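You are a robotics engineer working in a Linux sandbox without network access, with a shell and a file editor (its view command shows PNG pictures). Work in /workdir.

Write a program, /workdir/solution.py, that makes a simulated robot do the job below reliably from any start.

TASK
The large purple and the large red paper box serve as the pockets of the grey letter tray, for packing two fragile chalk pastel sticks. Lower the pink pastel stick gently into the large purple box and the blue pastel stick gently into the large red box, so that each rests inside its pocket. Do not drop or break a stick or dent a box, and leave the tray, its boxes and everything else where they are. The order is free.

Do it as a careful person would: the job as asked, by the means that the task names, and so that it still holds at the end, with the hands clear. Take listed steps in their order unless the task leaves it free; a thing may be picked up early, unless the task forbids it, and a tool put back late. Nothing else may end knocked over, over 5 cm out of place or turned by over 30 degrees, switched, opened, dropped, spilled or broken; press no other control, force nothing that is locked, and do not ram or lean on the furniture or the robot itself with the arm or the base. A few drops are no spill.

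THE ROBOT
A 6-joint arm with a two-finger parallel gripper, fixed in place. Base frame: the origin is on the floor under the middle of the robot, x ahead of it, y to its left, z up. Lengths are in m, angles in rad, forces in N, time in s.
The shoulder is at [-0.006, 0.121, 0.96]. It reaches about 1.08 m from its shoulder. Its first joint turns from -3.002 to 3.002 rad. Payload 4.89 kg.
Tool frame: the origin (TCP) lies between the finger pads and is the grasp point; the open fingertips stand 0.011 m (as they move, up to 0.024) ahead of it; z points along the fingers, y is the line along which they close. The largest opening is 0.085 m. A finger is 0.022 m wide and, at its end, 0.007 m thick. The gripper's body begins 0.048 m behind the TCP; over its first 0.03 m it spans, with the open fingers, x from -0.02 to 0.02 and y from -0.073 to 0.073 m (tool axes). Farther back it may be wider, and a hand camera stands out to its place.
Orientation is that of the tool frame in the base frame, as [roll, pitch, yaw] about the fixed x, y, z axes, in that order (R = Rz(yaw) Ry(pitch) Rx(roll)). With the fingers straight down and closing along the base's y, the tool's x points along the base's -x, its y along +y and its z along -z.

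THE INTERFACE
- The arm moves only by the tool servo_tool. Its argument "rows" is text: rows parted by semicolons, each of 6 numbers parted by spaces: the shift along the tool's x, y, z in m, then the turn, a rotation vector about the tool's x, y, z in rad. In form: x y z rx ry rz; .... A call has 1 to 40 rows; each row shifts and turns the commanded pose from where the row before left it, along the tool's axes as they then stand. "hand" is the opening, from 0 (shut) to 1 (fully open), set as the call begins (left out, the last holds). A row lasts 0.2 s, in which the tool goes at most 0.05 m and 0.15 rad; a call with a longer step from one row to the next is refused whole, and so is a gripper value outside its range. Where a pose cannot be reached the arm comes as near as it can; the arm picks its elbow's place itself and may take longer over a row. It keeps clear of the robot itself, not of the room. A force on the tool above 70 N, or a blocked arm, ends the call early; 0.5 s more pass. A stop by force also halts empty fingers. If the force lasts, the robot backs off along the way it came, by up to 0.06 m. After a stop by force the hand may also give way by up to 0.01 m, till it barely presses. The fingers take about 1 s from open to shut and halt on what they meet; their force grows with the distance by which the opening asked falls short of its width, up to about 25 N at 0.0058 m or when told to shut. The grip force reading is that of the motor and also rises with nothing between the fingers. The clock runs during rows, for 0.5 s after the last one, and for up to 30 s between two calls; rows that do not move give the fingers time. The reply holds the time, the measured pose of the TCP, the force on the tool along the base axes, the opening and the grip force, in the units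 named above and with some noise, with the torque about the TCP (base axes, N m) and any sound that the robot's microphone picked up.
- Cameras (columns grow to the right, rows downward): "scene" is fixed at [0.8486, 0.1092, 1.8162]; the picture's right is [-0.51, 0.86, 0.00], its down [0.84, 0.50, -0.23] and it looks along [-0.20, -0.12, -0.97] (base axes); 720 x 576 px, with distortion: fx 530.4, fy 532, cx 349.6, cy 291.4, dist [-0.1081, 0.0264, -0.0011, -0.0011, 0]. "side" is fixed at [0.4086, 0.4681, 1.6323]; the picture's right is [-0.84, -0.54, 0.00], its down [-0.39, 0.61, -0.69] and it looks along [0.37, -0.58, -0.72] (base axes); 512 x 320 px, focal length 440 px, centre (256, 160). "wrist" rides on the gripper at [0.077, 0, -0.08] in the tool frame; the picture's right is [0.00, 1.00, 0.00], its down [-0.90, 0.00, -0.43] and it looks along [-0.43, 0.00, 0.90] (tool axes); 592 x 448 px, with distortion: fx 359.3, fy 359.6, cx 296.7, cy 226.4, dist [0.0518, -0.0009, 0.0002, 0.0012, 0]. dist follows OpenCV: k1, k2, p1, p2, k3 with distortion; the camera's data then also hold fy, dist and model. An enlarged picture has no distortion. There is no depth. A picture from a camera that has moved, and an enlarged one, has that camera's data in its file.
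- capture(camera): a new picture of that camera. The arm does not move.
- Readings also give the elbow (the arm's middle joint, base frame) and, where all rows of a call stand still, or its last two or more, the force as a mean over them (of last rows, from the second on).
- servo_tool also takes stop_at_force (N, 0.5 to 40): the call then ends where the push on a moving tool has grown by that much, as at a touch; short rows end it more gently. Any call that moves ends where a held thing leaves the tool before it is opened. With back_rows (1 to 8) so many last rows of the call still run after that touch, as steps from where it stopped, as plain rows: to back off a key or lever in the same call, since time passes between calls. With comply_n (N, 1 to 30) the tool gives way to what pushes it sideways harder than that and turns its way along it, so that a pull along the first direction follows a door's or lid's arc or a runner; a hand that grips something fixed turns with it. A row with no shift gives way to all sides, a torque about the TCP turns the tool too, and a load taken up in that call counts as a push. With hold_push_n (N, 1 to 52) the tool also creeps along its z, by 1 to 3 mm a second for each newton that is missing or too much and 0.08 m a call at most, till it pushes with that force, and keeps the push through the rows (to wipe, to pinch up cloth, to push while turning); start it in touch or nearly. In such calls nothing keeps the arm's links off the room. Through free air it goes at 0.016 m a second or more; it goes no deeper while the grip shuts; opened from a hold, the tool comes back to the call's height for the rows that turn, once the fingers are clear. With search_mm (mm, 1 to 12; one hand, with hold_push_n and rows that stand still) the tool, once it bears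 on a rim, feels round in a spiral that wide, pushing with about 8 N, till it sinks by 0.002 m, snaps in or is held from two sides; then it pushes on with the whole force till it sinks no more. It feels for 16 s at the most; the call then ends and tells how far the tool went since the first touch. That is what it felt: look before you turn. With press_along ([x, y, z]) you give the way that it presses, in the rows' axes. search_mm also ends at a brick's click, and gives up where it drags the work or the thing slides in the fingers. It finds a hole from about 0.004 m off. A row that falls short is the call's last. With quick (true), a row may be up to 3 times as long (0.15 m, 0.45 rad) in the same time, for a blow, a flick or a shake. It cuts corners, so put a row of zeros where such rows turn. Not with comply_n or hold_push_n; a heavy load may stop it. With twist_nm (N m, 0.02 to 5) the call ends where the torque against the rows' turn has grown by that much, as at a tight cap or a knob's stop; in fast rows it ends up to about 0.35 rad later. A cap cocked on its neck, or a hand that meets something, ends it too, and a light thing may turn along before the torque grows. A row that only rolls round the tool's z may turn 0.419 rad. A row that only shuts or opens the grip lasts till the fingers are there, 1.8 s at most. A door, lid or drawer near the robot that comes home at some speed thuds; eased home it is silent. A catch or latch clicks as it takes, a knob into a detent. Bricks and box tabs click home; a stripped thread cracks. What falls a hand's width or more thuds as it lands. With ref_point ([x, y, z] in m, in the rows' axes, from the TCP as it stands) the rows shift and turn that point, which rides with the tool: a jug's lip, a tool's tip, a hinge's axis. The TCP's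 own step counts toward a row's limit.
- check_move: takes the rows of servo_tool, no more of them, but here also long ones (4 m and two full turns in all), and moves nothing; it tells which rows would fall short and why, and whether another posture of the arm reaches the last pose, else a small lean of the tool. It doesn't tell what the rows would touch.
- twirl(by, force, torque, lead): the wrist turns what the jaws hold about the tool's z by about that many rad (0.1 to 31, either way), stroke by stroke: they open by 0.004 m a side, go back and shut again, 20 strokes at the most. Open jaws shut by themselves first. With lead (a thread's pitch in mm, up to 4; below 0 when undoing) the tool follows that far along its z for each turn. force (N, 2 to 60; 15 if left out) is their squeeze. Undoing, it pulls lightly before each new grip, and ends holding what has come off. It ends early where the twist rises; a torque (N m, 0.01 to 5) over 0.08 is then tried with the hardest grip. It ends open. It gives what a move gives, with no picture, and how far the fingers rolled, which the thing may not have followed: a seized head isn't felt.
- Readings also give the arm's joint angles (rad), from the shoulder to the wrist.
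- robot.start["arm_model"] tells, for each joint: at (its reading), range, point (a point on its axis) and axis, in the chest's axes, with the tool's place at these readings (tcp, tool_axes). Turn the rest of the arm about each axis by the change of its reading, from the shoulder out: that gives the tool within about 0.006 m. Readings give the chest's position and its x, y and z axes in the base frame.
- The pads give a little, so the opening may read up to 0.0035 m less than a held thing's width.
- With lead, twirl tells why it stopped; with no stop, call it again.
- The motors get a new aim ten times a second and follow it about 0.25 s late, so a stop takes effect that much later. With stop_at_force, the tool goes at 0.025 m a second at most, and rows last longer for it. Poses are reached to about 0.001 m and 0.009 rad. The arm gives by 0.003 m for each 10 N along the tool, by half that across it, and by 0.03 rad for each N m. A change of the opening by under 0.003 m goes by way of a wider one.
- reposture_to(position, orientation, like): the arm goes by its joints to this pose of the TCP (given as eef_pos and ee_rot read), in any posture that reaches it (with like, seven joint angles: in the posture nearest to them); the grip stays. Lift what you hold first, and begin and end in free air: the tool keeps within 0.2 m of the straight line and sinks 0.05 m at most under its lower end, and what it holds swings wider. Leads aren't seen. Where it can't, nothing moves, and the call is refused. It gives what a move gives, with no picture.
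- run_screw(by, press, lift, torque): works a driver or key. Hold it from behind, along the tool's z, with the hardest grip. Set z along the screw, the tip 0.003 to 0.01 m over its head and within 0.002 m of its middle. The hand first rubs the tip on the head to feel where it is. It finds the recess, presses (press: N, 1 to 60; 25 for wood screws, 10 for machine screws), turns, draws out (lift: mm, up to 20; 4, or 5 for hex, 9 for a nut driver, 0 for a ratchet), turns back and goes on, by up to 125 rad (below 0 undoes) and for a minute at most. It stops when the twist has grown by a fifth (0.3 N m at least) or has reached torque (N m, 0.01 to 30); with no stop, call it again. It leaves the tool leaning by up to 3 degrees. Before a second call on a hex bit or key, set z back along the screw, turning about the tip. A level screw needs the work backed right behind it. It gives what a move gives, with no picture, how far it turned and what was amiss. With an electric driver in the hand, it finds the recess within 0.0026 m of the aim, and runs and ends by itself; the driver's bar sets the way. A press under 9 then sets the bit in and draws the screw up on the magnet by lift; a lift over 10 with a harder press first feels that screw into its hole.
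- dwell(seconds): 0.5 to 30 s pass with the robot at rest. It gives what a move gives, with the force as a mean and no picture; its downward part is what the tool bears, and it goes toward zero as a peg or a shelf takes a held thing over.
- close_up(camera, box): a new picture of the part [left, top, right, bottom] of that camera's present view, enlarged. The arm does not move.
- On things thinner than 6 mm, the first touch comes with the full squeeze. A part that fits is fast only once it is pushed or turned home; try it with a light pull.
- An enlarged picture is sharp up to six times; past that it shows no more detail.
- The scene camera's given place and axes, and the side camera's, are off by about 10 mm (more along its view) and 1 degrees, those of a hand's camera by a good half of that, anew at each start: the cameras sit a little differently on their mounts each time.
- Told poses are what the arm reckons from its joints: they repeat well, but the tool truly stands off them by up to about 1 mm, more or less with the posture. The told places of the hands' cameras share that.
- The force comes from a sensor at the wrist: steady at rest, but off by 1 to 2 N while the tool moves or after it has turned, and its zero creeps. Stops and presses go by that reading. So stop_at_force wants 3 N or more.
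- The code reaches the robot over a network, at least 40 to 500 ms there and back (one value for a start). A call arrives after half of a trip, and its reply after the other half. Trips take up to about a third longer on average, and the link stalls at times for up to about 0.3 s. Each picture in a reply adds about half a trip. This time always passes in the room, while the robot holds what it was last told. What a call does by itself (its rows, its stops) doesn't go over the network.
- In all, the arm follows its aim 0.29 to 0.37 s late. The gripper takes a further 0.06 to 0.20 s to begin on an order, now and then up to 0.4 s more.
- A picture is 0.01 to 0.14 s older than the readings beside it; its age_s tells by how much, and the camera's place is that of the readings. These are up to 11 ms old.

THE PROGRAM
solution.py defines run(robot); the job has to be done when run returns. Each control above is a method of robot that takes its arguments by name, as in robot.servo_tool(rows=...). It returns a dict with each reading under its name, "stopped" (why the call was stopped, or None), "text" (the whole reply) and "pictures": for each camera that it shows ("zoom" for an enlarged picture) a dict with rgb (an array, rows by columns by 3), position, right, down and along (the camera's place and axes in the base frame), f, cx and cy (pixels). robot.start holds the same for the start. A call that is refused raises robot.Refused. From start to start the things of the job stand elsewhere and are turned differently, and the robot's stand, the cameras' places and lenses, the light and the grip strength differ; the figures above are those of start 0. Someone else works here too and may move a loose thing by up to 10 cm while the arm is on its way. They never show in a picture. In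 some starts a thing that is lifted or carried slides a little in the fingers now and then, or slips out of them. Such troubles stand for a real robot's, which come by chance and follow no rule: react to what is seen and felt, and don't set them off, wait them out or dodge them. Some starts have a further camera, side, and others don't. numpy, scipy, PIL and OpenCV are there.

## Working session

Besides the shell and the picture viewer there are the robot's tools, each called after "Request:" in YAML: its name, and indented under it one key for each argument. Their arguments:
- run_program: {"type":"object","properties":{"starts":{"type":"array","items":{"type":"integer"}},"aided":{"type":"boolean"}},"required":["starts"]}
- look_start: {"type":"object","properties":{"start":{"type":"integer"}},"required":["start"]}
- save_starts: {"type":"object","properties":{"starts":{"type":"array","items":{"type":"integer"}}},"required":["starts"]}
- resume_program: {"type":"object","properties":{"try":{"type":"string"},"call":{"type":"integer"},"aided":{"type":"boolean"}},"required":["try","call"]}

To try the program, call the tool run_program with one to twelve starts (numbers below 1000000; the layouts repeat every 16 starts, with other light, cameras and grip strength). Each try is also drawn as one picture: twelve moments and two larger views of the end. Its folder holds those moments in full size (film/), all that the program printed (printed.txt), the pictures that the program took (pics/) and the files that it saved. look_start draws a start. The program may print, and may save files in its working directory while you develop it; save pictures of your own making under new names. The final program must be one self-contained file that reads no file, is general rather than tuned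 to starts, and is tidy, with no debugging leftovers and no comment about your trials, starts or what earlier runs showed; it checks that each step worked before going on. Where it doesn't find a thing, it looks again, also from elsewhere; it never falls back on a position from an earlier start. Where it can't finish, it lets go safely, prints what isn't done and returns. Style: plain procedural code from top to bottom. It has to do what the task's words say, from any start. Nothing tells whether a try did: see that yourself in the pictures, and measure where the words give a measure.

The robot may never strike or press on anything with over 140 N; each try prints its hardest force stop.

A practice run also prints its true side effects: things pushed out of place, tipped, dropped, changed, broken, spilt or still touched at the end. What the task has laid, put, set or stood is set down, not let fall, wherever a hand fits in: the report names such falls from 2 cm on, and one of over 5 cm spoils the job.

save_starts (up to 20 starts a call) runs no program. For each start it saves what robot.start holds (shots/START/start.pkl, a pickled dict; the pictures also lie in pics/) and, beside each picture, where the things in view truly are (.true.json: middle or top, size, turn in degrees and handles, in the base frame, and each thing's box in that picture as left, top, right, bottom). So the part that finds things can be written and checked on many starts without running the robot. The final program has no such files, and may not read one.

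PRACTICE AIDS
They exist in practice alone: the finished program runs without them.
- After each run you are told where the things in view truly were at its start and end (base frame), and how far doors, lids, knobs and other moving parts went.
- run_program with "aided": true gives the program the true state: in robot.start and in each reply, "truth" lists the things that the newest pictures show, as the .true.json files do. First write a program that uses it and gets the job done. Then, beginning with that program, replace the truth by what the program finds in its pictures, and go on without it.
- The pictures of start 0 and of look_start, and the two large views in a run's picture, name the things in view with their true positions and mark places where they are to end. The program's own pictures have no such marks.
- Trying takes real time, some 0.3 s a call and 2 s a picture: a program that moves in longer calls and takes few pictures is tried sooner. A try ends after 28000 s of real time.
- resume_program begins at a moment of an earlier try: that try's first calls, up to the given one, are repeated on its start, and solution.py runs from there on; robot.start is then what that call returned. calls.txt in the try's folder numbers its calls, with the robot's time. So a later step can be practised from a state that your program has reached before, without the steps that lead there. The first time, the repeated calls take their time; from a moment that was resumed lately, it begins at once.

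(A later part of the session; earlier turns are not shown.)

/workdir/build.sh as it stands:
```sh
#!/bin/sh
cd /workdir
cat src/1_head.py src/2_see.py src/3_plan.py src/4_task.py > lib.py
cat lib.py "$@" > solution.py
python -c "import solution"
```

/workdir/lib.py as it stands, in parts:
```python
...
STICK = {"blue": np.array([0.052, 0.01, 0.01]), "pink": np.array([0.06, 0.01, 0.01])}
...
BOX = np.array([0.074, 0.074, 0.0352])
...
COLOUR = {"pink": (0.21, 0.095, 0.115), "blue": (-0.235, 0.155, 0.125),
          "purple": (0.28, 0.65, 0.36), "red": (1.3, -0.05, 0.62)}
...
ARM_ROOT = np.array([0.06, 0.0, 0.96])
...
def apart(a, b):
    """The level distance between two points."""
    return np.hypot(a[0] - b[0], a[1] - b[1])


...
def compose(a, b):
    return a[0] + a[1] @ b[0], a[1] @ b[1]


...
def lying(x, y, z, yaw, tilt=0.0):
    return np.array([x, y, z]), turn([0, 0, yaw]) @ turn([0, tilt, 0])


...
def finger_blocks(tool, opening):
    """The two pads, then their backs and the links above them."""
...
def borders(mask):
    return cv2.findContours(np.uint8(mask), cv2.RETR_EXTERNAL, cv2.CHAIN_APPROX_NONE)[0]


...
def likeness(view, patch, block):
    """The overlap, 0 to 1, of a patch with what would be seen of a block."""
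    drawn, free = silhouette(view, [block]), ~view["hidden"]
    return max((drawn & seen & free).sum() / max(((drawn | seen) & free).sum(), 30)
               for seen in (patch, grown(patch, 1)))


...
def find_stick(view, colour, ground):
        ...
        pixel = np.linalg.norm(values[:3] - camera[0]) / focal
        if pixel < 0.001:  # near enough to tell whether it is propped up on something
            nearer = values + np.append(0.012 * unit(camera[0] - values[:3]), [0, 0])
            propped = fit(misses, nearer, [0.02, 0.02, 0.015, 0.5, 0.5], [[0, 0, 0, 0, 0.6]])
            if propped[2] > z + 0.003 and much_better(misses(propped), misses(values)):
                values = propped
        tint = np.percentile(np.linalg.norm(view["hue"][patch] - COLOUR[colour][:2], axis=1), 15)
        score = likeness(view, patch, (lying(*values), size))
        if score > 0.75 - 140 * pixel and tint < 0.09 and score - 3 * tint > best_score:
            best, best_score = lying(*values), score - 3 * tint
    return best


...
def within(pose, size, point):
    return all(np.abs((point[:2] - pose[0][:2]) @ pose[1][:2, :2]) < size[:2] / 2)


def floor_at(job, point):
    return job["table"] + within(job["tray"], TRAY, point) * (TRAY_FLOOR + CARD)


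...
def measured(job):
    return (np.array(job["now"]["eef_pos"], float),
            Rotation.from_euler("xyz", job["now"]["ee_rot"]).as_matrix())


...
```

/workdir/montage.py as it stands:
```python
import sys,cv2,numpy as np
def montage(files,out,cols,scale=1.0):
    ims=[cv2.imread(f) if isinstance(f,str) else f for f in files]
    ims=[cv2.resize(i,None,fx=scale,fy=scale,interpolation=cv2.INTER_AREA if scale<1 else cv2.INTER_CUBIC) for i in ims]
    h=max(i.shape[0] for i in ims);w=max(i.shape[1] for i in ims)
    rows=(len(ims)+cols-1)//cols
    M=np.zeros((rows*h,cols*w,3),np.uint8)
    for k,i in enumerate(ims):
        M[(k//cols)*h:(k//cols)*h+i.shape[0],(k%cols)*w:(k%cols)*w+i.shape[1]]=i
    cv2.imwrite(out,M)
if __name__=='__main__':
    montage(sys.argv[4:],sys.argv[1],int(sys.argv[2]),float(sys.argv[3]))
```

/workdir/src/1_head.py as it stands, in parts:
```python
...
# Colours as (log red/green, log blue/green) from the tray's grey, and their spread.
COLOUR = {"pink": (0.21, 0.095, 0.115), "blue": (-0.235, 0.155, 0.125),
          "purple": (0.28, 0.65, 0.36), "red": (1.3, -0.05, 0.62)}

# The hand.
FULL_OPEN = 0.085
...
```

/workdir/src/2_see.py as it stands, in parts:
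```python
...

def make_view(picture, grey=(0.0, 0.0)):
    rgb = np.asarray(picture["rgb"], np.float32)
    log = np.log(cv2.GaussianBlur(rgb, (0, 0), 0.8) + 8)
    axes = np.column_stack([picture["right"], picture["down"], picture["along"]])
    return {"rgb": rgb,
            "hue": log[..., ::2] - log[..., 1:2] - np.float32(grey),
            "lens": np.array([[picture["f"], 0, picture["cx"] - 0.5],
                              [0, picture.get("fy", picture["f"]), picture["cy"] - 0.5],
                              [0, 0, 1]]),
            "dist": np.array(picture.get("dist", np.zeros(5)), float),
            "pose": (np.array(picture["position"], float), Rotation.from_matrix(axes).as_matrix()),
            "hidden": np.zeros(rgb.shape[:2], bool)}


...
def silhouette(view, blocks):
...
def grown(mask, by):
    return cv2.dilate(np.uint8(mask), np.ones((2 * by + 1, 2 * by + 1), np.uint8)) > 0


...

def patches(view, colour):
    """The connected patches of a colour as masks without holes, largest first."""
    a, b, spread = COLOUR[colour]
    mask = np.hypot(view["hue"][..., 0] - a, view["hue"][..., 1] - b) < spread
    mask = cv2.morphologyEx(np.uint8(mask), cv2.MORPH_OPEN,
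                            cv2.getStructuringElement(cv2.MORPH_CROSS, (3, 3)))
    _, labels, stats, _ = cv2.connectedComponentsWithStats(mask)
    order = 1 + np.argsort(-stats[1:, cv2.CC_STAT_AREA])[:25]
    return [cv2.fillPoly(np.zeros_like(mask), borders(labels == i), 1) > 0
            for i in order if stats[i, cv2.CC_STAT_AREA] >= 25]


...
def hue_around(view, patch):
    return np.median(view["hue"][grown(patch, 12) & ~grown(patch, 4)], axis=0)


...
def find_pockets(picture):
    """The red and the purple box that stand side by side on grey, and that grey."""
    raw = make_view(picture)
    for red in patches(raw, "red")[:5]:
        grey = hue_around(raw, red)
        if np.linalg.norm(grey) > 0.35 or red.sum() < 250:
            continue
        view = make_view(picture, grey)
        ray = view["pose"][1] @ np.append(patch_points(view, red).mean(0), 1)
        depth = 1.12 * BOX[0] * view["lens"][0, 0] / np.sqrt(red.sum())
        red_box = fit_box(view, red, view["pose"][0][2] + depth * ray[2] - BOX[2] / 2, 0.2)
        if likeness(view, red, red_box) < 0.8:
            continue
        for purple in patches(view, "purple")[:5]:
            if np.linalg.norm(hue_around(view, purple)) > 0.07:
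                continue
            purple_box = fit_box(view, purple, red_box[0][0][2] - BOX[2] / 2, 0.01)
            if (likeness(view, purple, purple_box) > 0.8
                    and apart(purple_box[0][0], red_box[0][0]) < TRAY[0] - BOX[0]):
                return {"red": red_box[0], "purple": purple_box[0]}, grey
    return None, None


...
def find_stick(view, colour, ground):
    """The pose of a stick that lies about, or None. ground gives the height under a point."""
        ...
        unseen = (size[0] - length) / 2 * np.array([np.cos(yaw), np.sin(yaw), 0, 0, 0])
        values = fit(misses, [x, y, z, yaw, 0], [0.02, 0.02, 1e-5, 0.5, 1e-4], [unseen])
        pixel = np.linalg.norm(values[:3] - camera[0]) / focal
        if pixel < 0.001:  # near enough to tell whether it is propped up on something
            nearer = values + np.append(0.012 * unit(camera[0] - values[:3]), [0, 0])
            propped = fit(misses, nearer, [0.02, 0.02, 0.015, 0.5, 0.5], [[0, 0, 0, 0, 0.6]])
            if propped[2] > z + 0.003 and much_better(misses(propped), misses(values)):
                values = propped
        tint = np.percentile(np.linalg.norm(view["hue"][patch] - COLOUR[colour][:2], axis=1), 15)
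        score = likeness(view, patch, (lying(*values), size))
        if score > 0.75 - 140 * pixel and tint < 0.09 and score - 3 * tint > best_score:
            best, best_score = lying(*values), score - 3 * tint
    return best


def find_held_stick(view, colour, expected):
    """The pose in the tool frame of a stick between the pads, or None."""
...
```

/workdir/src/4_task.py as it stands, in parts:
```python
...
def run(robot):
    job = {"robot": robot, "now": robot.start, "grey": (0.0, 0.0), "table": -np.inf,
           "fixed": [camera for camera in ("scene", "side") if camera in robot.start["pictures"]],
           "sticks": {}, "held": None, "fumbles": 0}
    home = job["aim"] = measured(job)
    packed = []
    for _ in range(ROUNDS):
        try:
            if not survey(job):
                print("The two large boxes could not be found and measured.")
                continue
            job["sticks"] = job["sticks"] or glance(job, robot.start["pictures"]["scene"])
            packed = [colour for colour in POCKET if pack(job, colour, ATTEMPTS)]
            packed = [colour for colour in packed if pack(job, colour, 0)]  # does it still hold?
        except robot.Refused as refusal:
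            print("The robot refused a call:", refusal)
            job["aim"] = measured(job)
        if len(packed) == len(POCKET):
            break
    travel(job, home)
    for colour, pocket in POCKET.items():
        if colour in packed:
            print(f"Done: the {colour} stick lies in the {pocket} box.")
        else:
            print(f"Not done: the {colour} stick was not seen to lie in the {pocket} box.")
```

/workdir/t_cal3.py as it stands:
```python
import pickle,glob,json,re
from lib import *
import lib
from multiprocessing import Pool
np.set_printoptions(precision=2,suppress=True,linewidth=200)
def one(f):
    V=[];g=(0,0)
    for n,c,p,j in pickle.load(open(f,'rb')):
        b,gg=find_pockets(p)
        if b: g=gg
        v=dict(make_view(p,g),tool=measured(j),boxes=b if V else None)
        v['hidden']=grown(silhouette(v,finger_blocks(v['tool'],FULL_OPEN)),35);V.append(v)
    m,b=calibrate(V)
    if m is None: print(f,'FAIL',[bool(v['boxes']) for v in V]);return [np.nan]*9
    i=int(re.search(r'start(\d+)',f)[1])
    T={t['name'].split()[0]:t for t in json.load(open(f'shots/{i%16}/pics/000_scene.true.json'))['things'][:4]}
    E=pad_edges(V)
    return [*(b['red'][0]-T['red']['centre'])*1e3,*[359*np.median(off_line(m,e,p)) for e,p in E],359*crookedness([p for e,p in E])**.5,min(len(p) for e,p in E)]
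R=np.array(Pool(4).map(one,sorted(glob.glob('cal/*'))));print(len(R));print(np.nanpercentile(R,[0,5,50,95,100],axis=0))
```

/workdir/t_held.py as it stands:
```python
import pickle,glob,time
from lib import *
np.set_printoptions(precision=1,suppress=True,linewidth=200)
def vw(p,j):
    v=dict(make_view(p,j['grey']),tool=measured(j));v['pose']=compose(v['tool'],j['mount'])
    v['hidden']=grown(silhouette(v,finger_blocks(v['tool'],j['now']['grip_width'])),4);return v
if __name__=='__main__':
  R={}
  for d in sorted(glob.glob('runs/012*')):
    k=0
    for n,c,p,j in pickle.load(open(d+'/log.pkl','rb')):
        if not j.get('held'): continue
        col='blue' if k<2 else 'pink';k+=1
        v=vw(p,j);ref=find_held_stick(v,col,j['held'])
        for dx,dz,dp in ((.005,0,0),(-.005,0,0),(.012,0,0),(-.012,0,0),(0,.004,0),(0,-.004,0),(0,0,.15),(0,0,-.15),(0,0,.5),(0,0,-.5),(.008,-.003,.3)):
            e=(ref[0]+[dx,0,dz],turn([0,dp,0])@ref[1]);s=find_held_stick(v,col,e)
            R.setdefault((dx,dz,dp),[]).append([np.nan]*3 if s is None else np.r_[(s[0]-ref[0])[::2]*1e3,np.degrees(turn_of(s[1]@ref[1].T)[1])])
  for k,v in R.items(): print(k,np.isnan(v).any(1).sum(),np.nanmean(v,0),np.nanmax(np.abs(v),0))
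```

```bash
cd /workdir && cp solution.py solution_v36.py && cp -r src src_v36 && cp lib.py lib_old.py && ls runs/*/log.pkl | cut -c6-8 | uniq -c && python - <<'E'
p='src/2_see.py';s=open(p).read()
old='''    log = np.log(cv2.GaussianBlur(rgb, (0, 0), 0.8) + 8)
    axes = np.column_stack([picture["right"], picture["down"], picture["along"]])
    return {"rgb": rgb,
            "hue": log[..., ::2] - log[..., 1:2] - np.float32(grey),
'''
new='''    smooth = cv2.GaussianBlur(rgb, (0, 0), 0.8).transpose(2, 0, 1).copy()
    log = np.log(smooth + 8) - channels(grey)
    coloured = (smooth.min(axis=0) < 240) & (np.ptp(log, axis=0) > 0.07)
    axes = np.column_stack([picture["right"], picture["down"], picture["along"]])
    return {"rgb": rgb, "log": log, "clipped": (smooth > 248) & coloured,
'''
assert old in s;s=s.replace(old,new)
old='''def make_view('''
new='''def channels(hue):
    return np.float32([hue[0], 0, hue[1]]).reshape(3, 1, 1)


def make_view('''
s=s.replace(old,new)
old='''def patches(view, colour):
    """The connected patches of a colour as masks without holes, largest first."""
    a, b, spread = COLOUR[colour]
    mask = np.hypot(view["hue"][..., 0] - a, view["hue"][..., 1] - b) < spread
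'''
new='''def off_colour(view, colour):
    """How far each pixel's hue is from a colour's. An overexposed channel may fall short."""
    levels = view["log"] - channels(COLOUR[colour])
    red, green, blue = np.where(view["clipped"], levels.max(axis=0), levels)
    return np.hypot(red - green, blue - green)


def patches(view, colour):
    """The connected patches of a colour as masks without holes, largest first."""
    mask = off_colour(view, colour) < COLOUR[colour][2]
'''
assert old in s;s=s.replace(old,new)
old='''    return np.median(view["hue"][grown(patch, 12) & ~grown(patch, 4)], axis=0)
'''
new='''    ring = view["log"][:, grown(patch, 12) & ~grown(patch, 4)]
    return np.median(ring[::2] - ring[1], axis=1)
'''
assert old in s;s=s.replace(old,new)
old='''np.percentile(np.linalg.norm(view["hue"][patch] - COLOUR[colour][:2], axis=1), 15)'''
new='''np.percentile(off_colour(view, colour)[patch], 15)'''
assert old in s;s=s.replace(old,new)
open(p,'w').write(s)
E
./build.sh; grep -n '"hue"' solution.py
cat > t_gain.py <<'E'
import pickle,glob,sys,collections,numpy as np,cv2
import lib,lib_old
from multiprocessing import Pool
cv2.setNumThreads(1)
def vw(L,p,j):
    v=dict(L.make_view(p,j['grey']),tool=L.measured(j));v['pose']=L.compose(v['tool'],j['mount'])
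    v['hidden']=L.grown(L.silhouette(v,L.finger_blocks(v['tool'],j['now']['grip_width'])),4);return v
TARGETS=eval(sys.argv[1]);LIBS=[dict(old=lib_old,new=lib)[k] for k in sys.argv[2].split(',')]
def one(d):
    log=pickle.load(open(d+'/log.pkl','rb'));R=[];L=lib_old;lev=None
    for n,c,p,j in log[2:]:
        if c=='wrist':
            b,g=L.find_pockets(p)
            if b:
                v=L.make_view(p,g);m=L.silhouette(v,[(b['purple'],L.BOX)]);lev=np.median(v['rgb'][L.grown(m,25)&~L.grown(m,10)][:,1]);break
    seen=set()
    for n,c,p,j in log:
        if c!='wrist' or not j.get('mount') or j['now']['grip_width']>0.05: continue
        key=tuple(np.round(j['now']['eef_pos'],2))
        if key in seen: continue
        seen.add(key)
        if len(seen)>12: break
        v0=vw(L,p,j)
        for col in L.STICK:
            if j['held']: f=lambda M,v: M.find_held_stick(v,col,j['held'])
            else: f=lambda M,v: M.find_stick(v,col,lambda q:M.floor_at(j,q))
            ref=f(L,v0)
            if ref is None or (not j['held'] and L.apart(ref[0],j['now']['eef_pos'])>.06): continue
            kind='held' if j['held'] else 'box' if L.within(j['tray'],L.TRAY,ref[0]) else 'table'
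            for t in TARGETS:
                q=dict(p,rgb=np.uint8(np.clip(p['rgb']*(max(t/lev,1)),0,255)))
                for M in LIBS:
                    if t==0 and M is L: continue
                    s=f(M,vw(M,q,j))
                    e=None if s is None else np.linalg.norm(s[0]-ref[0])
                    R.append((t,M.__name__,kind,col,'none' if e is None else 'off' if e>.002 else 'ok',d[5:],n,e))
    return R
R=sum(Pool(2).map(one,sorted(sum([glob.glob(a) for a in sys.argv[3:]],[]))),[])
C=collections.defaultdict(collections.Counter)
for r in R: C[r[:4]][r[4]]+=1
for t in TARGETS:
  for M in LIBS:
    print(t,M.__name__,' | '.join('%s %s %d/%d/%d'%(k[2],k[3],C[k]['ok'],C[k]['off'],C[k]['none']) for k in sorted(C) if k[:2]==(t,M.__name__)))
pickle.dump(R,open('gain.pkl','wb'))
E
time OMP_NUM_THREADS=1 OPENBLAS_NUM_THREADS=1 python t_gain.py '(0,205,220,235)' old,new 'runs/011*' 'runs/012*' 'runs/013*'
```

```text
      1 002
     12 003
      2 011
     12 012
     12 013
      8 014
     10 015
      8 016
0 lib_old 
0 lib box blue 22/0/0 | held blue 52/0/0 | held pink 16/0/0 | table blue 119/0/0 | table pink 90/0/0
205 lib_old box blue 13/1/8 | held blue 50/0/2 | held pink 16/0/0 | table blue 109/0/10 | table pink 83/0/7
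205 lib box blue 16/1/5 | held blue 51/0/1 | held pink 15/0/1 | table blue 118/0/1 | table pink 86/0/4
220 lib_old box blue 11/1/10 | held blue 46/3/3 | held pink 15/1/0 | table blue 98/0/21 | table pink 75/0/15
220 lib box blue 8/2/12 | held blue 51/0/1 | held pink 15/0/1 | table blue 114/0/5 | table pink 81/1/8
235 lib_old box blue 5/1/16 | held blue 41/3/8 | held pink 14/2/0 | table blue 84/0/35 | table pink 62/0/28
235 lib box blue 6/1/15 | held blue 49/1/2 | held pink 15/0/1 | table blue 111/1/7 | table pink 76/1/13
real	1m56.640s
user	3m35.320s
sys	0m5.378s
```

```bash
cd /workdir && cat > t_gain2.py <<'E'
import pickle,sys,cv2,numpy as np
from lib import *
from t_held import vw
from montage import montage
R=[r for r in pickle.load(open('gain.pkl','rb')) if r[0]==int(sys.argv[1]) and r[1]=='lib' and r[4]!='ok']
ims=[]
for t,_,kind,col,res,d,n,e in sorted(R,key=lambda r:r[2:4])[int(sys.argv[2]):][:20]:
    log=pickle.load(open('runs/'+d+'/log.pkl','rb'))
    for _,c,p,j in log[2:]:
        if c=='wrist':
            b,g=find_pockets(p)
            if b:
                v=make_view(p,g);m=silhouette(v,[(b['purple'],BOX)]);lev=np.median(v['rgb'][grown(m,25)&~grown(m,10)][:,1]);break
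    _,c,p,j=next(x for x in log if x[0]==n)
    v0=vw(p,j);ref=compose(v0['tool'],find_held_stick(v0,col,j['held'])) if j['held'] else find_stick(v0,col,lambda q:floor_at(j,q))
    q=dict(p,rgb=np.uint8(np.clip(p['rgb']*max(t/lev,1),0,255)));v=vw(q,j)
    sil=silhouette(v,[(ref,STICK[col])]);yy,xx=np.nonzero(sil);r=max(np.ptp(yy),np.ptp(xx))//2+20
    a=q['rgb'][...,::-1].copy();b=a//2
    for m in patches(v,col): b[m]=(0,255,0)
    cv2.drawContours(b,borders(sil),-1,(0,0,255),1)
    cr=[cv2.resize(cv2.getRectSubPix(i,(int(2*r),int(2*r)),(float(xx.mean()),float(yy.mean()))),(180,180)) for i in(a,b)]
    im=np.hstack(cr);cv2.putText(im,'%s %d %s'%(d[9:],n,res),(184,14),0,.45,(0,255,255),1);ims.append(im)
    core=~grown(~sil,2);px=v['rgb'][core];px=px[px.sum(1)>=np.percentile(px.sum(1),70)]
    print(d,n,col,res,np.median(px,0),np.round(j['grey'],2))
montage(ims,'view/m.png',4)
E
python t_gain2.py 220 10
```

```text
013_start1207 40 blue none [255. 255. 255.] [0.1 0. ]
013_start6625 39 blue none [213. 236. 255.] [ 0.1 -0. ]
013_start7730 40 blue off [255. 255. 255.] [ 0.2 -0.1]
013_start8840 39 blue off [230. 255. 255.] [0. 0.]
013_start7730 22 blue none [246. 237. 246.] [ 0.2 -0.1]
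013_start7730 53 pink none [255. 160. 157.] [ 0.2 -0.1]
012_start108 15 blue none [241. 255. 255.] [0.1 0. ]
012_start110 22 blue none [247. 255. 255.] [0.  0.1]
013_start7730 13 blue none [251. 243. 252.] [ 0.2 -0.1]
013_start7730 15 blue none [255. 255. 255.] [ 0.2 -0.1]
013_start7730 17 blue none [249. 240. 249.] [ 0.2 -0.1]
012_start108 45 pink none [255. 236. 255.] [0.1 0. ]
012_start108 47 pink none [255. 255. 255.] [0.1 0. ]
012_start108 49 pink none [255. 234. 255.] [0.1 0. ]
012_start109 46 pink none [255. 234. 255.] [0.1 0. ]
012_start110 51 pink none [255. 255. 255.] [0.  0.1]
013_start7730 42 pink off [255. 200. 196.] [ 0.2 -0.1]
013_start7730 44 pink none [255. 218. 212.] [ 0.2 -0.1]
013_start7730 46 pink none [255. 188. 183.] [ 0.2 -0.1]
013_start7730 48 pink none [255. 190. 186.] [ 0.2 -0.1]
```

View /workdir/view/m.png

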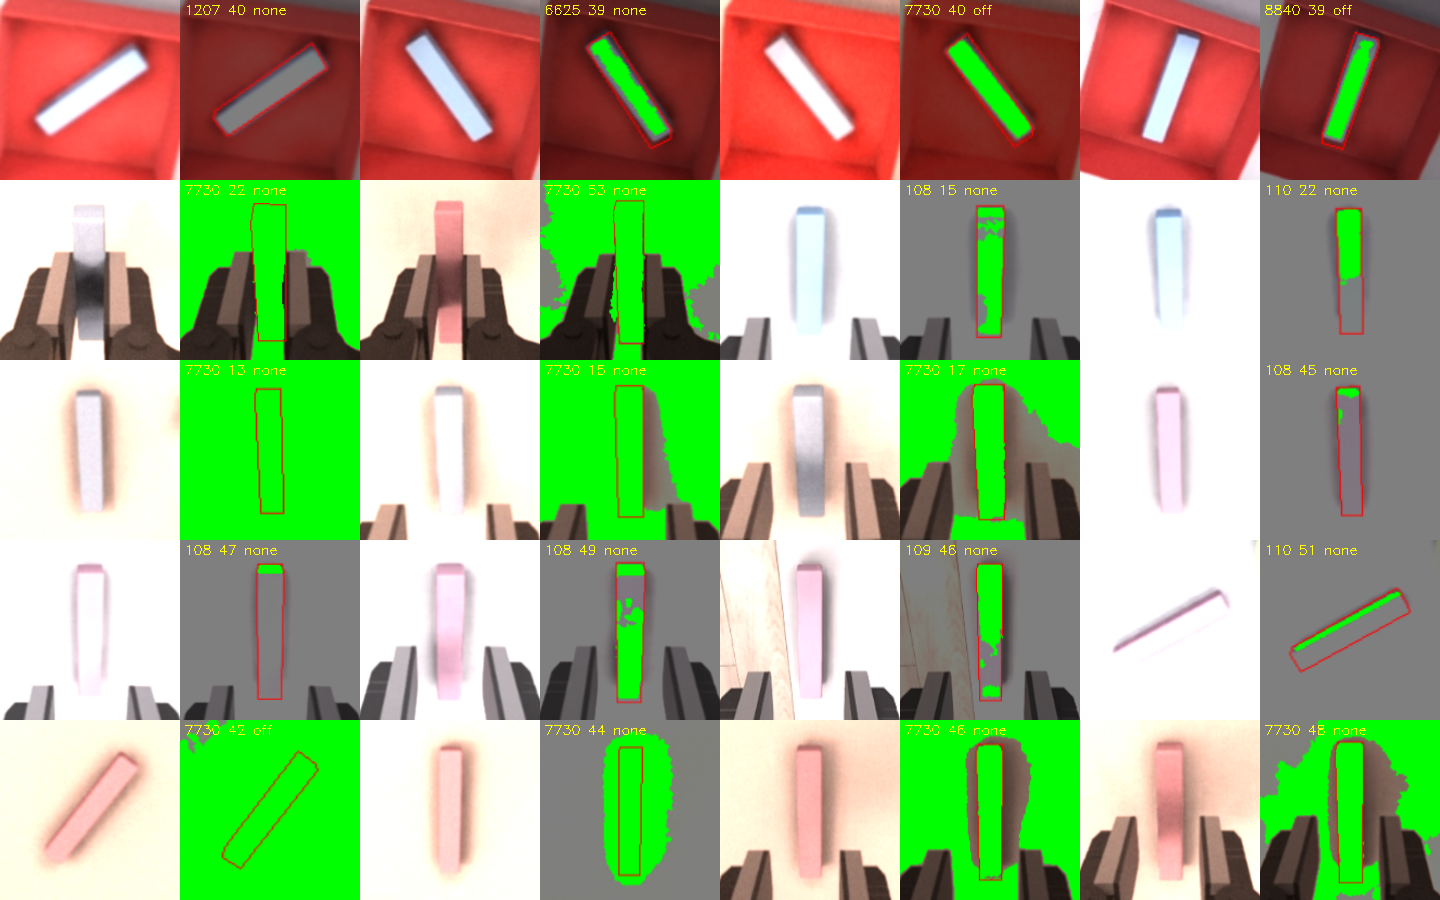

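```bash
cd /workdir && python - <<'E'
p='src/2_see.py';s=open(p).read()
old='''    log = np.log(smooth + 8) - channels(grey)
    coloured = (smooth.min(axis=0) < 240) & (np.ptp(log, axis=0) > 0.07)
    axes = np.column_stack([picture["right"], picture["down"], picture["along"]])
    return {"rgb": rgb, "log": log, "clipped": (smooth > 248) & coloured,
'''
new='''    axes = np.column_stack([picture["right"], picture["down"], picture["along"]])
    return {"rgb": rgb, "log": np.log(smooth + 8) - channels(grey), "clipped": smooth > 248,
'''
assert old in s;s=s.replace(old,new)
a=s.index('def off_colour');b=s.index('    mask = cv2.morphologyEx')
s=s[:a]+'''def off_hue(view, hue):
    """How far each pixel is from a hue. A clipped channel may truly be any amount brighter."""
    levels = view["log"] - channels(hue)
    red, green, blue = np.where(view["clipped"], levels.max(axis=0), levels)
    return np.hypot(red - green, blue - green)


def patches(view, colour):
    """The connected patches of a colour as masks without holes, largest first."""
    *hue, spread = COLOUR[colour]
    off = off_hue(view, hue)
    mask = (off < spread) & (off_hue(view, GREY) > GREY_SPREAD + off / 2)
'''+s[b:]
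s=s.replace('off_colour(view, colour)[patch]','off_hue(view, COLOUR[colour][:2])[patch]')
s=s.replace('def make_view(picture, grey=(0.0, 0.0)):','def make_view(picture, grey=GREY):')
open(p,'w').write(s)
p='src/1_head.py';s=open(p).read()
s=s.replace('''"red": (1.3, -0.05, 0.62)}
''','''"red": (1.3, -0.05, 0.62)}
GREY, GREY_SPREAD = (0.0, 0.0), 0.055
''')
open(p,'w').write(s)
p='src/4_task.py';s=open(p).read()
s=s.replace('"grey": (0.0, 0.0)','"grey": GREY')
open(p,'w').write(s)
E
./build.sh; sed -i 's/if len(seen)>12: break/if len(seen)>15: break/' t_gain.py
time OMP_NUM_THREADS=1 OPENBLAS_NUM_THREADS=1 python t_gain.py '(0,190,205,220)' old,new 'runs/011*' 'runs/012*' 'runs/013*'; python t_gain2.py 205 0
```

```text
0 lib_old 
0 lib box blue 28/0/0 | box pink 22/0/0 | held blue 52/0/0 | held pink 41/0/0 | table blue 119/0/0 | table pink 108/0/0
190 lib_old box blue 22/1/5 | box pink 20/0/2 | held blue 51/0/1 | held pink 41/0/0 | table blue 116/0/3 | table pink 105/0/3
190 lib box blue 22/0/6 | box pink 22/0/0 | held blue 52/0/0 | held pink 41/0/0 | table blue 119/0/0 | table pink 108/0/0
205 lib_old box blue 18/1/9 | box pink 19/0/3 | held blue 50/0/2 | held pink 39/2/0 | table blue 109/0/10 | table pink 100/0/8
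205 lib box blue 24/0/4 | box pink 22/0/0 | held blue 52/0/0 | held pink 41/0/0 | table blue 118/0/1 | table pink 106/0/2
220 lib_old box blue 15/1/12 | box pink 16/0/6 | held blue 46/3/3 | held pink 37/2/2 | table blue 98/0/21 | table pink 90/0/18
220 lib box blue 12/1/15 | box pink 20/0/2 | held blue 52/0/0 | held pink 40/1/0 | table blue 118/0/1 | table pink 104/1/3
011_start100 41 blue none [227. 255. 255.] [ 0. -0.]
013_start10058 39 blue none [209. 242. 255.] [0. 0.]
013_start6625 72 blue none [210. 231. 255.] [ 0.1 -0. ]
013_start8840 39 blue none [214. 240. 255.] [0. 0.]
013_start7730 15 blue none [255. 251. 255.] [ 0.2 -0.1]
012_start108 47 pink none [255. 241. 255.] [0.1 0. ]
012_start110 51 pink none [255. 243. 255.] [0.  0.1]
real	2m40.697s
user	4m48.299s
sys	0m7.362s
```

View /workdir/view/m.png

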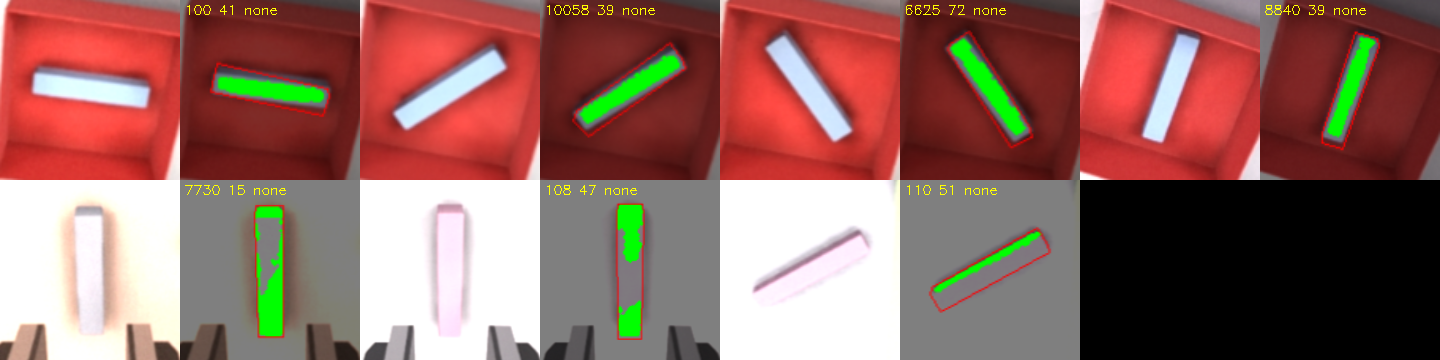

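```bash
cd /workdir && cat > t_gain3.py <<'E'
import pickle,sys,cv2,numpy as np,inspect,lib
from lib import *
from t_held import vw
import inspect as I
src=I.getsource(lib.find_stick).replace("        if score > 0.75","        DBG.append((round(score,2),round(likeness(view,grown(patch,1),(lying(*values),size)),2),round(0.75-140*pixel,2),round(float(tint),3),round(length/size[0],2),round(width*1e3,1),round(values[2]-z,4)))\n        if score > 0.75")
lib.DBG=[];exec(src,lib.__dict__)
R=[r for r in pickle.load(open('gain.pkl','rb')) if r[1]=='lib' and r[4]!='ok' and r[2]=='box']
for t,_,kind,col,res,d,n,e in sorted(R,key=lambda r:r[:4]):
    log=pickle.load(open('runs/'+d+'/log.pkl','rb'))
    for _,c,p,j in log[2:]:
        if c=='wrist':
            b,g=find_pockets(p)
            if b:
                v=make_view(p,g);m=silhouette(v,[(b['purple'],BOX)]);lev=np.median(v['rgb'][grown(m,25)&~grown(m,10)][:,1]);break
    _,c,p,j=next(x for x in log if x[0]==n)
    q=dict(p,rgb=np.uint8(np.clip(p['rgb']*max(t/lev,1),0,255)));v=vw(q,j);lib.DBG.clear()
    lib.find_stick(v,col,lambda q:floor_at(j,q));print(t,d,n,col,res,[tuple(map(float,x)) for x in lib.DBG])
E
python t_gain3.py; cat t_scene.py
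```

```text
190 011_start100 41 blue none [(0.58, 0.63, 0.65, 0.088, 0.96, 8.2, -0.0)]
190 011_start106 44 blue none [(0.57, 0.72, 0.65, 0.09, 0.93, 7.2, -0.0)]
190 013_start10058 39 blue none [(0.68, 0.8, 0.65, 0.093, 0.96, 8.2, -0.0)]
190 013_start114 39 blue none [(0.61, 0.77, 0.65, 0.0, 0.94, 7.3, -0.0)]
190 013_start1207 40 blue none [(0.63, 0.68, 0.65, 0.09, 0.95, 8.1, -0.0)]
190 013_start8840 39 blue none [(0.65, 0.8, 0.65, 0.097, 0.94, 7.4, -0.0)]
205 011_start100 41 blue none [(0.56, 0.68, 0.65, 0.0, 0.93, 8.1, -0.0)]
205 013_start10058 39 blue none [(0.61, 0.71, 0.65, 0.09, 0.94, 7.8, -0.0)]
205 013_start6625 72 blue none [(0.66, 0.79, 0.65, 0.098, 0.95, 8.0, -0.0)]
205 013_start8840 39 blue none [(0.62, 0.77, 0.65, 0.1, 0.95, 6.6, -0.0)]
220 011_start100 41 blue none [(0.57, 0.69, 0.65, 0.0, 0.94, 7.8, -0.0)]
220 011_start106 44 blue none []
220 012_start103 40 blue none [(0.62, 0.66, 0.65, 0.094, 0.95, 8.0, -0.0)]
220 012_start105 48 blue none [(0.59, 0.68, 0.65, 0.095, 0.95, 8.2, -0.0)]
220 012_start110 49 blue none [(0.67, 0.83, 0.65, 0.095, 0.95, 7.6, -0.0)]
220 012_start111 40 blue none [(0.61, 0.69, 0.65, 0.093, 0.94, 7.7, -0.0)]
220 012_start112 75 blue none [(0.63, 0.78, 0.65, 0.092, 0.94, 7.4, -0.0)]
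220 012_start113 40 blue none [(0.62, 0.77, 0.65, 0.099, 0.94, 7.8, -0.0)]
220 012_start113 74 blue none [(0.63, 0.72, 0.65, 0.099, 0.95, 7.7, -0.0)]
220 013_start114 39 blue none []
220 013_start1207 40 blue none []
220 013_start2211 70 blue none [(0.68, 0.79, 0.65, 0.091, 0.96, 8.4, -0.0)]
220 013_start6625 39 blue none [(0.67, 0.79, 0.65, 0.097, 0.96, 8.1, -0.0)]
220 013_start6625 72 blue none [(0.61, 0.75, 0.65, 0.0, 0.93, 7.9, -0.0)]
220 013_start7730 40 blue none []
220 013_start8840 39 blue off [(0.67, 0.83, 0.65, 0.0, 0.94, 7.5, -0.0)]
220 011_start100 71 pink none [(0.31, 0.37, 0.65, 0.0, 1.0, 9.7, -0.0)]
220 013_start114 69 pink none []
import pickle,json,time,sys,glob
from lib import *
wrap=lambda a,p:(a+p/2)%p-p/2
np.set_printoptions(precision=1,suppress=True,linewidth=200)
for cam in sys.argv[1:]:
  E=[];t0=time.time()
  for i in sorted(int(d[6:]) for d in glob.glob('shots/*')):
    s=pickle.load(open(f'shots/{i}/start.pkl','rb'))
    if cam not in s['pictures']: continue
    pic=s['pictures'][cam]
    T={t['name'].split()[0]:t for t in json.load(open(f'shots/{i%16}/pics/000_scene.true.json'))['things'][:4]}
    b,g=find_pockets(pic)
    if b is None: print(cam,i,'no boxes');continue
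    v=make_view(pic,g)
    sh=np.mean([np.array(T[c]['centre'])-b[c][0] for c in b],0)
    v['pose']=shifted(v['pose'],sh)
    e=list(sh*1e3)
    for c in STICK:
        p=find_stick(v,c,lambda p:0.75)
        if p is None: print(cam,i,c,'none');e+=[0,0];continue
        d=np.linalg.norm(p[0]-T[c]['centre'])*1e3;a=np.degrees(wrap(bearing(p[1][:,0])-np.radians(T[c]['yaw']),np.pi))
        if d>30: print(cam,i,c,'wrong',p[0]*1e3,d)
        e+=[d,a]
    E.append(e)
  print(cam,time.time()-t0);print(np.percentile(E,[0,5,50,95,100],axis=0))
```

```bash
cd /workdir && export OMP_NUM_THREADS=1 OPENBLAS_NUM_THREADS=1; sed -i 's/"blue": (-0.235, 0.155, 0.125)/"blue": (-0.225, 0.145, 0.13)/' src/1_head.py && ./build.sh && python t_gain.py '(0,190,205,220)' new 'runs/011*' 'runs/012*' 'runs/013*'; python t_scene.py scene; python t_cal3.py | tail -8
```

```text
0 lib box blue 27/0/1 | box pink 22/0/0 | held blue 52/0/0 | held pink 41/0/0 | table blue 119/0/0 | table pink 108/0/0
190 lib box blue 26/0/2 | box pink 22/0/0 | held blue 52/0/0 | held pink 41/0/0 | table blue 119/0/0 | table pink 108/0/0
205 lib box blue 27/0/1 | box pink 22/0/0 | held blue 52/0/0 | held pink 41/0/0 | table blue 118/0/1 | table pink 106/0/2
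220 lib box blue 23/0/5 | box pink 20/0/2 | held blue 52/0/0 | held pink 40/1/0 | table blue 118/0/1 | table pink 104/1/3
scene 58 blue wrong [152.5 404.4 755. ] 888.9063174892866
scene 58 pink none
scene 17.410669326782227
[[ -57.9  -31.6 -418.2    0.6   -3.2    0.    -3.8]
 [ -21.4  -23.   -14.4    2.    -2.     1.4   -1.3]
 [  -0.2   -1.9   10.     5.1   -0.1    5.3   -0.2]
 [  20.2   17.8   26.6    9.4    1.8    9.6    0.9]
 [  27.9  399.6   43.9  888.9   20.2   14.3    1.4]]
cal/013_start4411.pkl FAIL [False, True, True, True]
cal/012_start108.pkl FAIL [False, True, True, True]
34
[[-0.99 -1.33 -1.09 -0.27 -0.17 -0.33 -0.12  0.13 25.  ]
 [-0.59 -0.62 -0.88 -0.22 -0.09 -0.21 -0.11  0.15 25.  ]
 [ 0.13  0.24 -0.03  0.03  0.01  0.04 -0.    0.24 25.  ]
 [ 0.56  0.75  0.84  0.16  0.11  0.18  0.09  0.46 26.  ]
 [ 1.06  1.26  2.05  0.22  0.15  0.38  0.1   0.53 26.  ]]
```

```bash
cd /workdir && export OMP_NUM_THREADS=1 OPENBLAS_NUM_THREADS=1; python t_truth.py 'runs/014*' 'runs/015*' 'runs/016*' | sort > /tmp/new.txt; cp lib_old.py lib.py; python t_truth.py 'runs/014*' 'runs/015*' 'runs/016*' | sort > /tmp/old.txt; ./build.sh; wc -l /tmp/old.txt /tmp/new.txt; echo OLD; cat /tmp/old.txt; echo NEW; cat /tmp/new.txt
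```

```text
  34 /tmp/old.txt
   9 /tmp/new.txt
  43 total
OLD
 [ 2.2  1.5  1.5  2.7]
 [ 7.9  9.9 15.3 21.4]]
014_start16 54 pink True [ 3.1  1.7 -2.2] 1 0 11.0
014_start16 56 pink True [ 4.3  2.3 -2.2] 1 0 11.0
014_start16 90 pink True [ 4.6 -0.   0.8] 0 0 0.0
014_start17 80 pink none 11.0
014_start17 84 pink none 11.0
014_start18 35 blue True [ 3.1  2.7 -0.2] 0 0 0.0
014_start27 171 blue True [  7.1   2.1 -15. ] 11 0 43.0
014_start27 181 blue True [  2.9  -9.9 -15. ] 5 0 43.0
014_start27 183 blue True [  7.5  -4.1 -15. ] 21 0 43.0
014_start27 57 blue True [  7.9   2.5 -15.3] 13 0 43.0
014_start27 59 blue True [ 0.2 -4.1 -6.4] 1 26 43.0
014_start31 29 blue none 90.0
015_start33 40 blue none 90.0
015_start37 110 blue none 0.0
015_start37 39 blue none 0.0
015_start43 125 blue none 0.0
015_start43 65 blue none 0.0
015_start47 68 blue none 90.0
015_start49 89 pink True [ 2.6  0.4 -6.3] -1 0 0.0
015_start49 92 pink True [ 2.7  4.1 -2.8] 0 1 0.0
015_start49 94 pink True [ 2.8  4.  -2.1] 0 1 0.0
015_start55 121 pink True [ 4.1  0.3 -0.3] 0 0 0.0
015_start55 97 pink True [ 1.9 -2.  -3.3] 0 0 10.0
015_start55 99 pink True [ 2.6 -2.3 -3.3] 0 0 10.0
016_start58 39 blue none 0.0
016_start65 37 blue none 0.0
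016_start66 42 blue none 0.0
016_start73 42 blue True [ 2.9  0.1 -5.8] -7 0 90.0
016_start73 45 blue True [-0.5 -3.1 -5.8] 1 0 90.0
016_start73 47 blue True [ 0.2 -3.5 -5.8] 0 0 90.0
016_start75 43 blue none 0.0
378 [[ 0.5  0.5  0.6  0.4]
NEW
 [ 2.4  1.5  1.5  2.7]
 [ 9.8  9.9 15.3 21.4]]
014_start27 171 blue True [  7.1   2.1 -15. ] 11 0 43.0
014_start27 181 blue True [  2.9  -9.9 -15. ] 5 0 43.0
014_start27 183 blue True [  7.5  -4.  -15. ] 21 0 43.0
014_start27 57 blue True [  7.9   2.5 -15.3] 13 0 43.0
014_start27 59 blue True [ 0.2 -4.2 -6.4] 1 26 43.0
015_start47 68 blue none 90.0
386 [[ 0.5  0.5  0.6  0.4]
```

```bash
cd /workdir && export OMP_NUM_THREADS=1 OPENBLAS_NUM_THREADS=1; python -u t_truth.py 'runs/014*' 'runs/015*' 'runs/016*' | sort > /tmp/new.txt; cp lib_old.py lib.py; python -u t_truth.py 'runs/014*' 'runs/015*' 'runs/016*' | sort > /tmp/old.txt; python t_scene.py scene; python -u t_cal3.py | tail -9; ./build.sh; diff <(cut -d' ' -f1-4 /tmp/old.txt) <(cut -d' ' -f1-4 /tmp/new.txt) | grep '^[<>]'; cat t_cal3.py; python - <<'E'
import pickle,cv2,numpy as np,lib,lib_old
p=pickle.load(open('shots/58/start.pkl','rb'))['pictures']['scene'];ims=[]
for L in(lib_old,lib):
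    v=L.make_view(p);a=p['rgb'][...,::-1].copy()
    for c,k in(('red',(0,255,0)),('purple',(255,255,0))):
        for m in L.patches(v,c)[:5]: cv2.drawContours(a,L.borders(m),-1,k,1)
    ims.append(a)
cv2.imwrite('view/m.png',np.hstack(ims))
E
```

```text
scene 15.350335121154785
[[-27.7 -31.6 -27.7   0.4  -3.8   0.2  -3.8]
 [-20.9 -23.  -13.4   2.   -2.    1.5  -1.3]
 [  0.1  -1.9  10.5   5.1  -0.2   5.3  -0.2]
 [ 21.3  16.3  26.6   9.1   1.6   9.6   0.9]
 [ 27.9  26.6  43.9  13.3   2.5  14.3   1.4]]
cal/011_start106.pkl FAIL [False, True, True, False]
34
[[-0.99 -1.33 -1.09 -0.27 -0.17 -0.33 -0.12  0.13 25.  ]
 [-0.54 -0.6  -0.86 -0.21 -0.1  -0.21 -0.1   0.15 25.  ]
 [ 0.21  0.22 -0.01  0.02  0.01  0.04 -0.    0.23 25.  ]
 [ 0.73  0.73  0.79  0.15  0.11  0.18  0.08  0.45 26.  ]
 [ 1.06  1.26  2.05  0.22  0.15  0.38  0.1   0.53 26.  ]]
<  [ 2.2 
<  [ 7.9 
>  [ 2.4 
>  [ 9.8 
< 014_start31 29 blue none
< 015_start33 40 blue none
< 015_start37 110 blue none
< 015_start37 39 blue none
< 015_start43 125 blue none
< 015_start43 65 blue none
> 015_start37 110 blue True
> 015_start37 39 blue True
> 015_start49 61 blue none
< 016_start58 39 blue none
< 016_start65 37 blue none
< 016_start66 42 blue none
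> 016_start59 44 blue none
< 016_start75 43 blue none
< 378 [[ 0.5 
> 386 [[ 0.5 
import pickle,glob,json,re
from lib import *
import lib
from multiprocessing import Pool
np.set_printoptions(precision=2,suppress=True,linewidth=200)
def one(f):
    V=[];g=(0,0)
    for n,c,p,j in pickle.load(open(f,'rb')):
        b,gg=find_pockets(p)
        if b: g=gg
        v=dict(make_view(p,g),tool=measured(j),boxes=b if V else None)
        v['hidden']=grown(silhouette(v,finger_blocks(v['tool'],FULL_OPEN)),35);V.append(v)
    m,b=calibrate(V)
    if m is None: print(f,'FAIL',[bool(v['boxes']) for v in V]);return [np.nan]*9
    i=int(re.search(r'start(\d+)',f)[1])
    T={t['name'].split()[0]:t for t in json.load(open(f'shots/{i%16}/pics/000_scene.true.json'))['things'][:4]}
    E=pad_edges(V)
    return [*(b['red'][0]-T['red']['centre'])*1e3,*[359*np.median(off_line(m,e,p)) for e,p in E],359*crookedness([p for e,p in E])**.5,min(len(p) for e,p in E)]
R=np.array(Pool(4).map(one,sorted(glob.glob('cal/*'))));print(len(R));print(np.nanpercentile(R,[0,5,50,95,100],axis=0))
```

View /workdir/view/m.png

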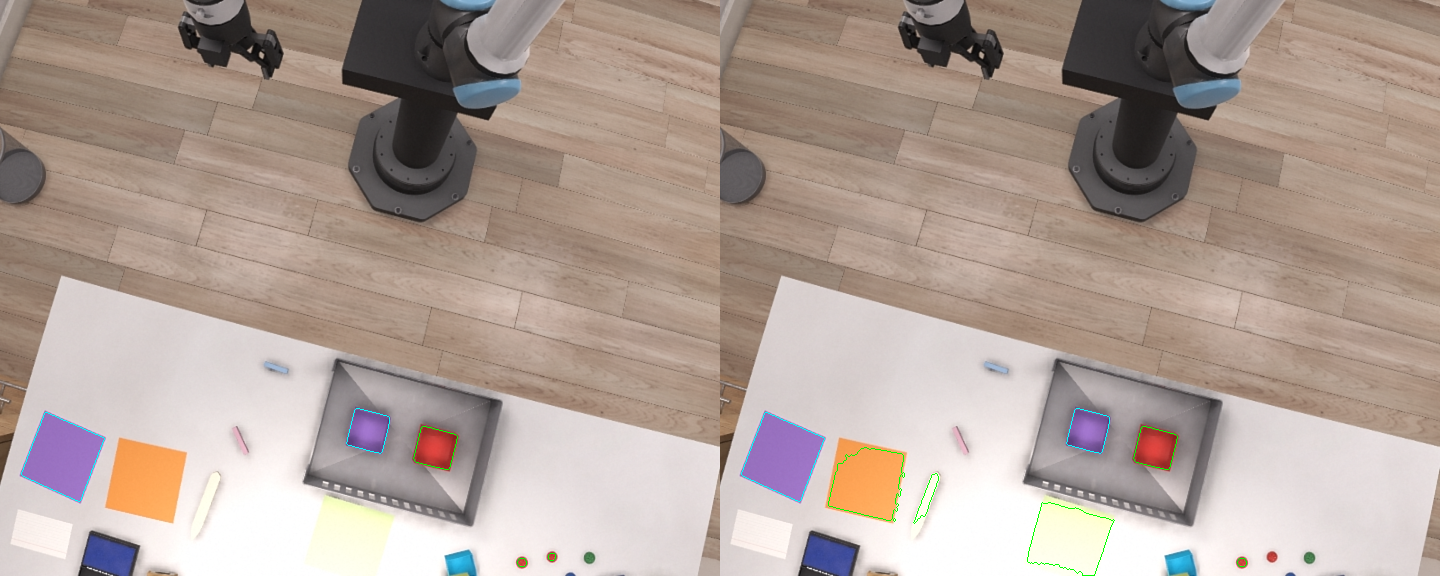

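```bash
cd /workdir && export OMP_NUM_THREADS=1 OPENBLAS_NUM_THREADS=1; python - <<'E'
p='src/2_see.py';s=open(p).read()
a=s.index('def off_hue');b=s.index('def patches')
s=s[:a]+'''def off_hue(view, hue, glare=0.15):
    """How far each pixel is from a hue, if its clipped channels may be brighter by up to glare."""
    levels = view["log"] - channels(hue)
    red, green, blue = np.minimum(levels + np.float32(glare) * view["clipped"], levels.max(axis=0))
    return np.hypot(red - green, blue - green)


'''+s[b:]
s=s.replace('off_hue(view, GREY) >','off_hue(view, GREY, glare=1.0) >')
old='''        if likeness(view, red, red_box) < 0.8:
'''
new='''        if likeness(view, red, red_box) < 0.8 or red_box[0][0][2] > ARM_ROOT[2]:
'''
assert old in s;s=s.replace(old,new)
open(p,'w').write(s)
E
./build.sh; python t_scene.py scene; python -u t_cal3.py | tail -9;  python -u t_truth.py 'runs/014*' 'runs/015*' 'runs/016*' | sort > /tmp/new.txt; diff <(cut -d' ' -f1-4 /tmp/old.txt) <(cut -d' ' -f1-4 /tmp/new.txt) | grep '^[<>]'; grep start37 /tmp/new.txt
```

```text
scene 18.107794046401978
[[-27.7 -31.6 -27.7   0.6  -3.2   0.2  -3.8]
 [-20.9 -23.  -13.4   2.   -2.    1.5  -1.3]
 [  0.1  -1.9  10.5   5.1  -0.1   5.3  -0.2]
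 [ 21.3  16.3  26.6   9.2   1.6   9.6   0.9]
 [ 27.9  26.6  43.9  12.8   2.4  14.3   1.4]]
cal/011_start106.pkl FAIL [False, True, True, False]
34
[[-0.99 -1.33 -1.09 -0.27 -0.17 -0.33 -0.12  0.13 25.  ]
 [-0.54 -0.6  -0.86 -0.21 -0.1  -0.21 -0.1   0.15 25.  ]
 [ 0.21  0.22 -0.01  0.02  0.01  0.04 -0.    0.23 25.  ]
 [ 0.73  0.73  0.79  0.15  0.11  0.18  0.08  0.45 26.  ]
 [ 1.06  1.26  2.05  0.22  0.15  0.38  0.1   0.53 26.  ]]
<  [ 2.2 
<  [ 7.9 
>  [ 2.4 
>  [ 9.8 
< 014_start31 29 blue none
< 015_start33 40 blue none
< 015_start37 110 blue none
< 015_start37 39 blue none
< 015_start43 125 blue none
< 015_start43 65 blue none
> 015_start37 110 blue True
> 015_start37 39 blue True
> 015_start49 61 blue none
< 016_start58 39 blue none
< 016_start65 37 blue none
< 016_start66 42 blue none
> 016_start59 44 blue none
< 016_start75 43 blue none
< 378 [[ 0.5 
> 386 [[ 0.5 
015_start37 110 blue True [ 8.5  0.1 -0.6] 1 0 0.0
015_start37 39 blue True [ 9.8  0.3 -0.3] 1 0 0.0
```

```bash
cd /workdir && cat shp.py; cat > t_case.py <<'E'
import pickle,sys,cv2,numpy as np,lib
from lib import *
from t_held import vw
from montage import montage
import inspect as I
src=I.getsource(lib.find_stick).replace("        if score > 0.75","        DBG.append((lying(*values),round(score,2),round(0.75-140*pixel,2),round(float(tint),3),round(length/size[0],2),round(width*1e3,1),round(values[2]-z,4)))\n        if score > 0.75")
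lib.DBG=[];exec(src,lib.__dict__);ims=[]
for a in sys.argv[1:]:
    d,n,col=a.split(':');n=int(n)
    _,c,p,j=next(x for x in pickle.load(open('runs/'+d+'/log.pkl','rb')) if x[0]==n)
    v=vw(p,j);lib.DBG.clear();lib.find_stick(v,col,lambda q:floor_at(j,q));print(a,[tuple(map(float,x[1:])) for x in lib.DBG])
    im=p['rgb'][...,::-1].copy();b=im//2
    for m in patches(v,col): b[m]=(0,255,0)
    for x in lib.DBG: cv2.drawContours(b,borders(silhouette(v,[(x[0],STICK[col])])),-1,(0,255,255),1)
    h,w=im.shape[:2]
    ims.append(np.hstack([i[h//2-110:h//2+70,w//2-90:w//2+90] for i in(im,b)]))
montage(ims,'view/m.png',2,2)
E
python t_case.py 015_start37:110:blue 015_start37:39:blue 015_start49:61:blue 016_start59:44:blue
```

```text
import sys,pickle
from lib import *
from t_held import vw
from montage import montage
ims=[]
for a in sys.argv[1:]:
    d,n0,col=a.split(':')
    for n,c,p,j in pickle.load(open('runs/'+d+'/log.pkl','rb')):
        if n!=int(n0): continue
        v=vw(p,j);im=np.uint8(v['rgb'])[...,::-1].copy()
        for q in patches(v,col): cv2.drawContours(im,borders(q),-1,(0,255,0),1)
        s=sticks_in(j,v).get(col)
        if s: cv2.drawContours(im,borders(silhouette(v,[(s,STICK[col])])),-1,(0,255,255),1)
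        ims.append(im[60:360,150:450])
montage(ims,'view/shw.png',4,1.2)
015_start37:110:blue [(0.66, 0.64, 0.071, 0.84, 7.8, -0.0)]
015_start37:39:blue [(0.64, 0.64, 0.072, 0.82, 7.6, -0.0)]
015_start49:61:blue [(0.65, 0.66, 0.061, 0.97, 9.2, -0.0)]
016_start59:44:blue [(0.64, 0.65, 0.062, 0.96, 9.0, -0.0)]
```

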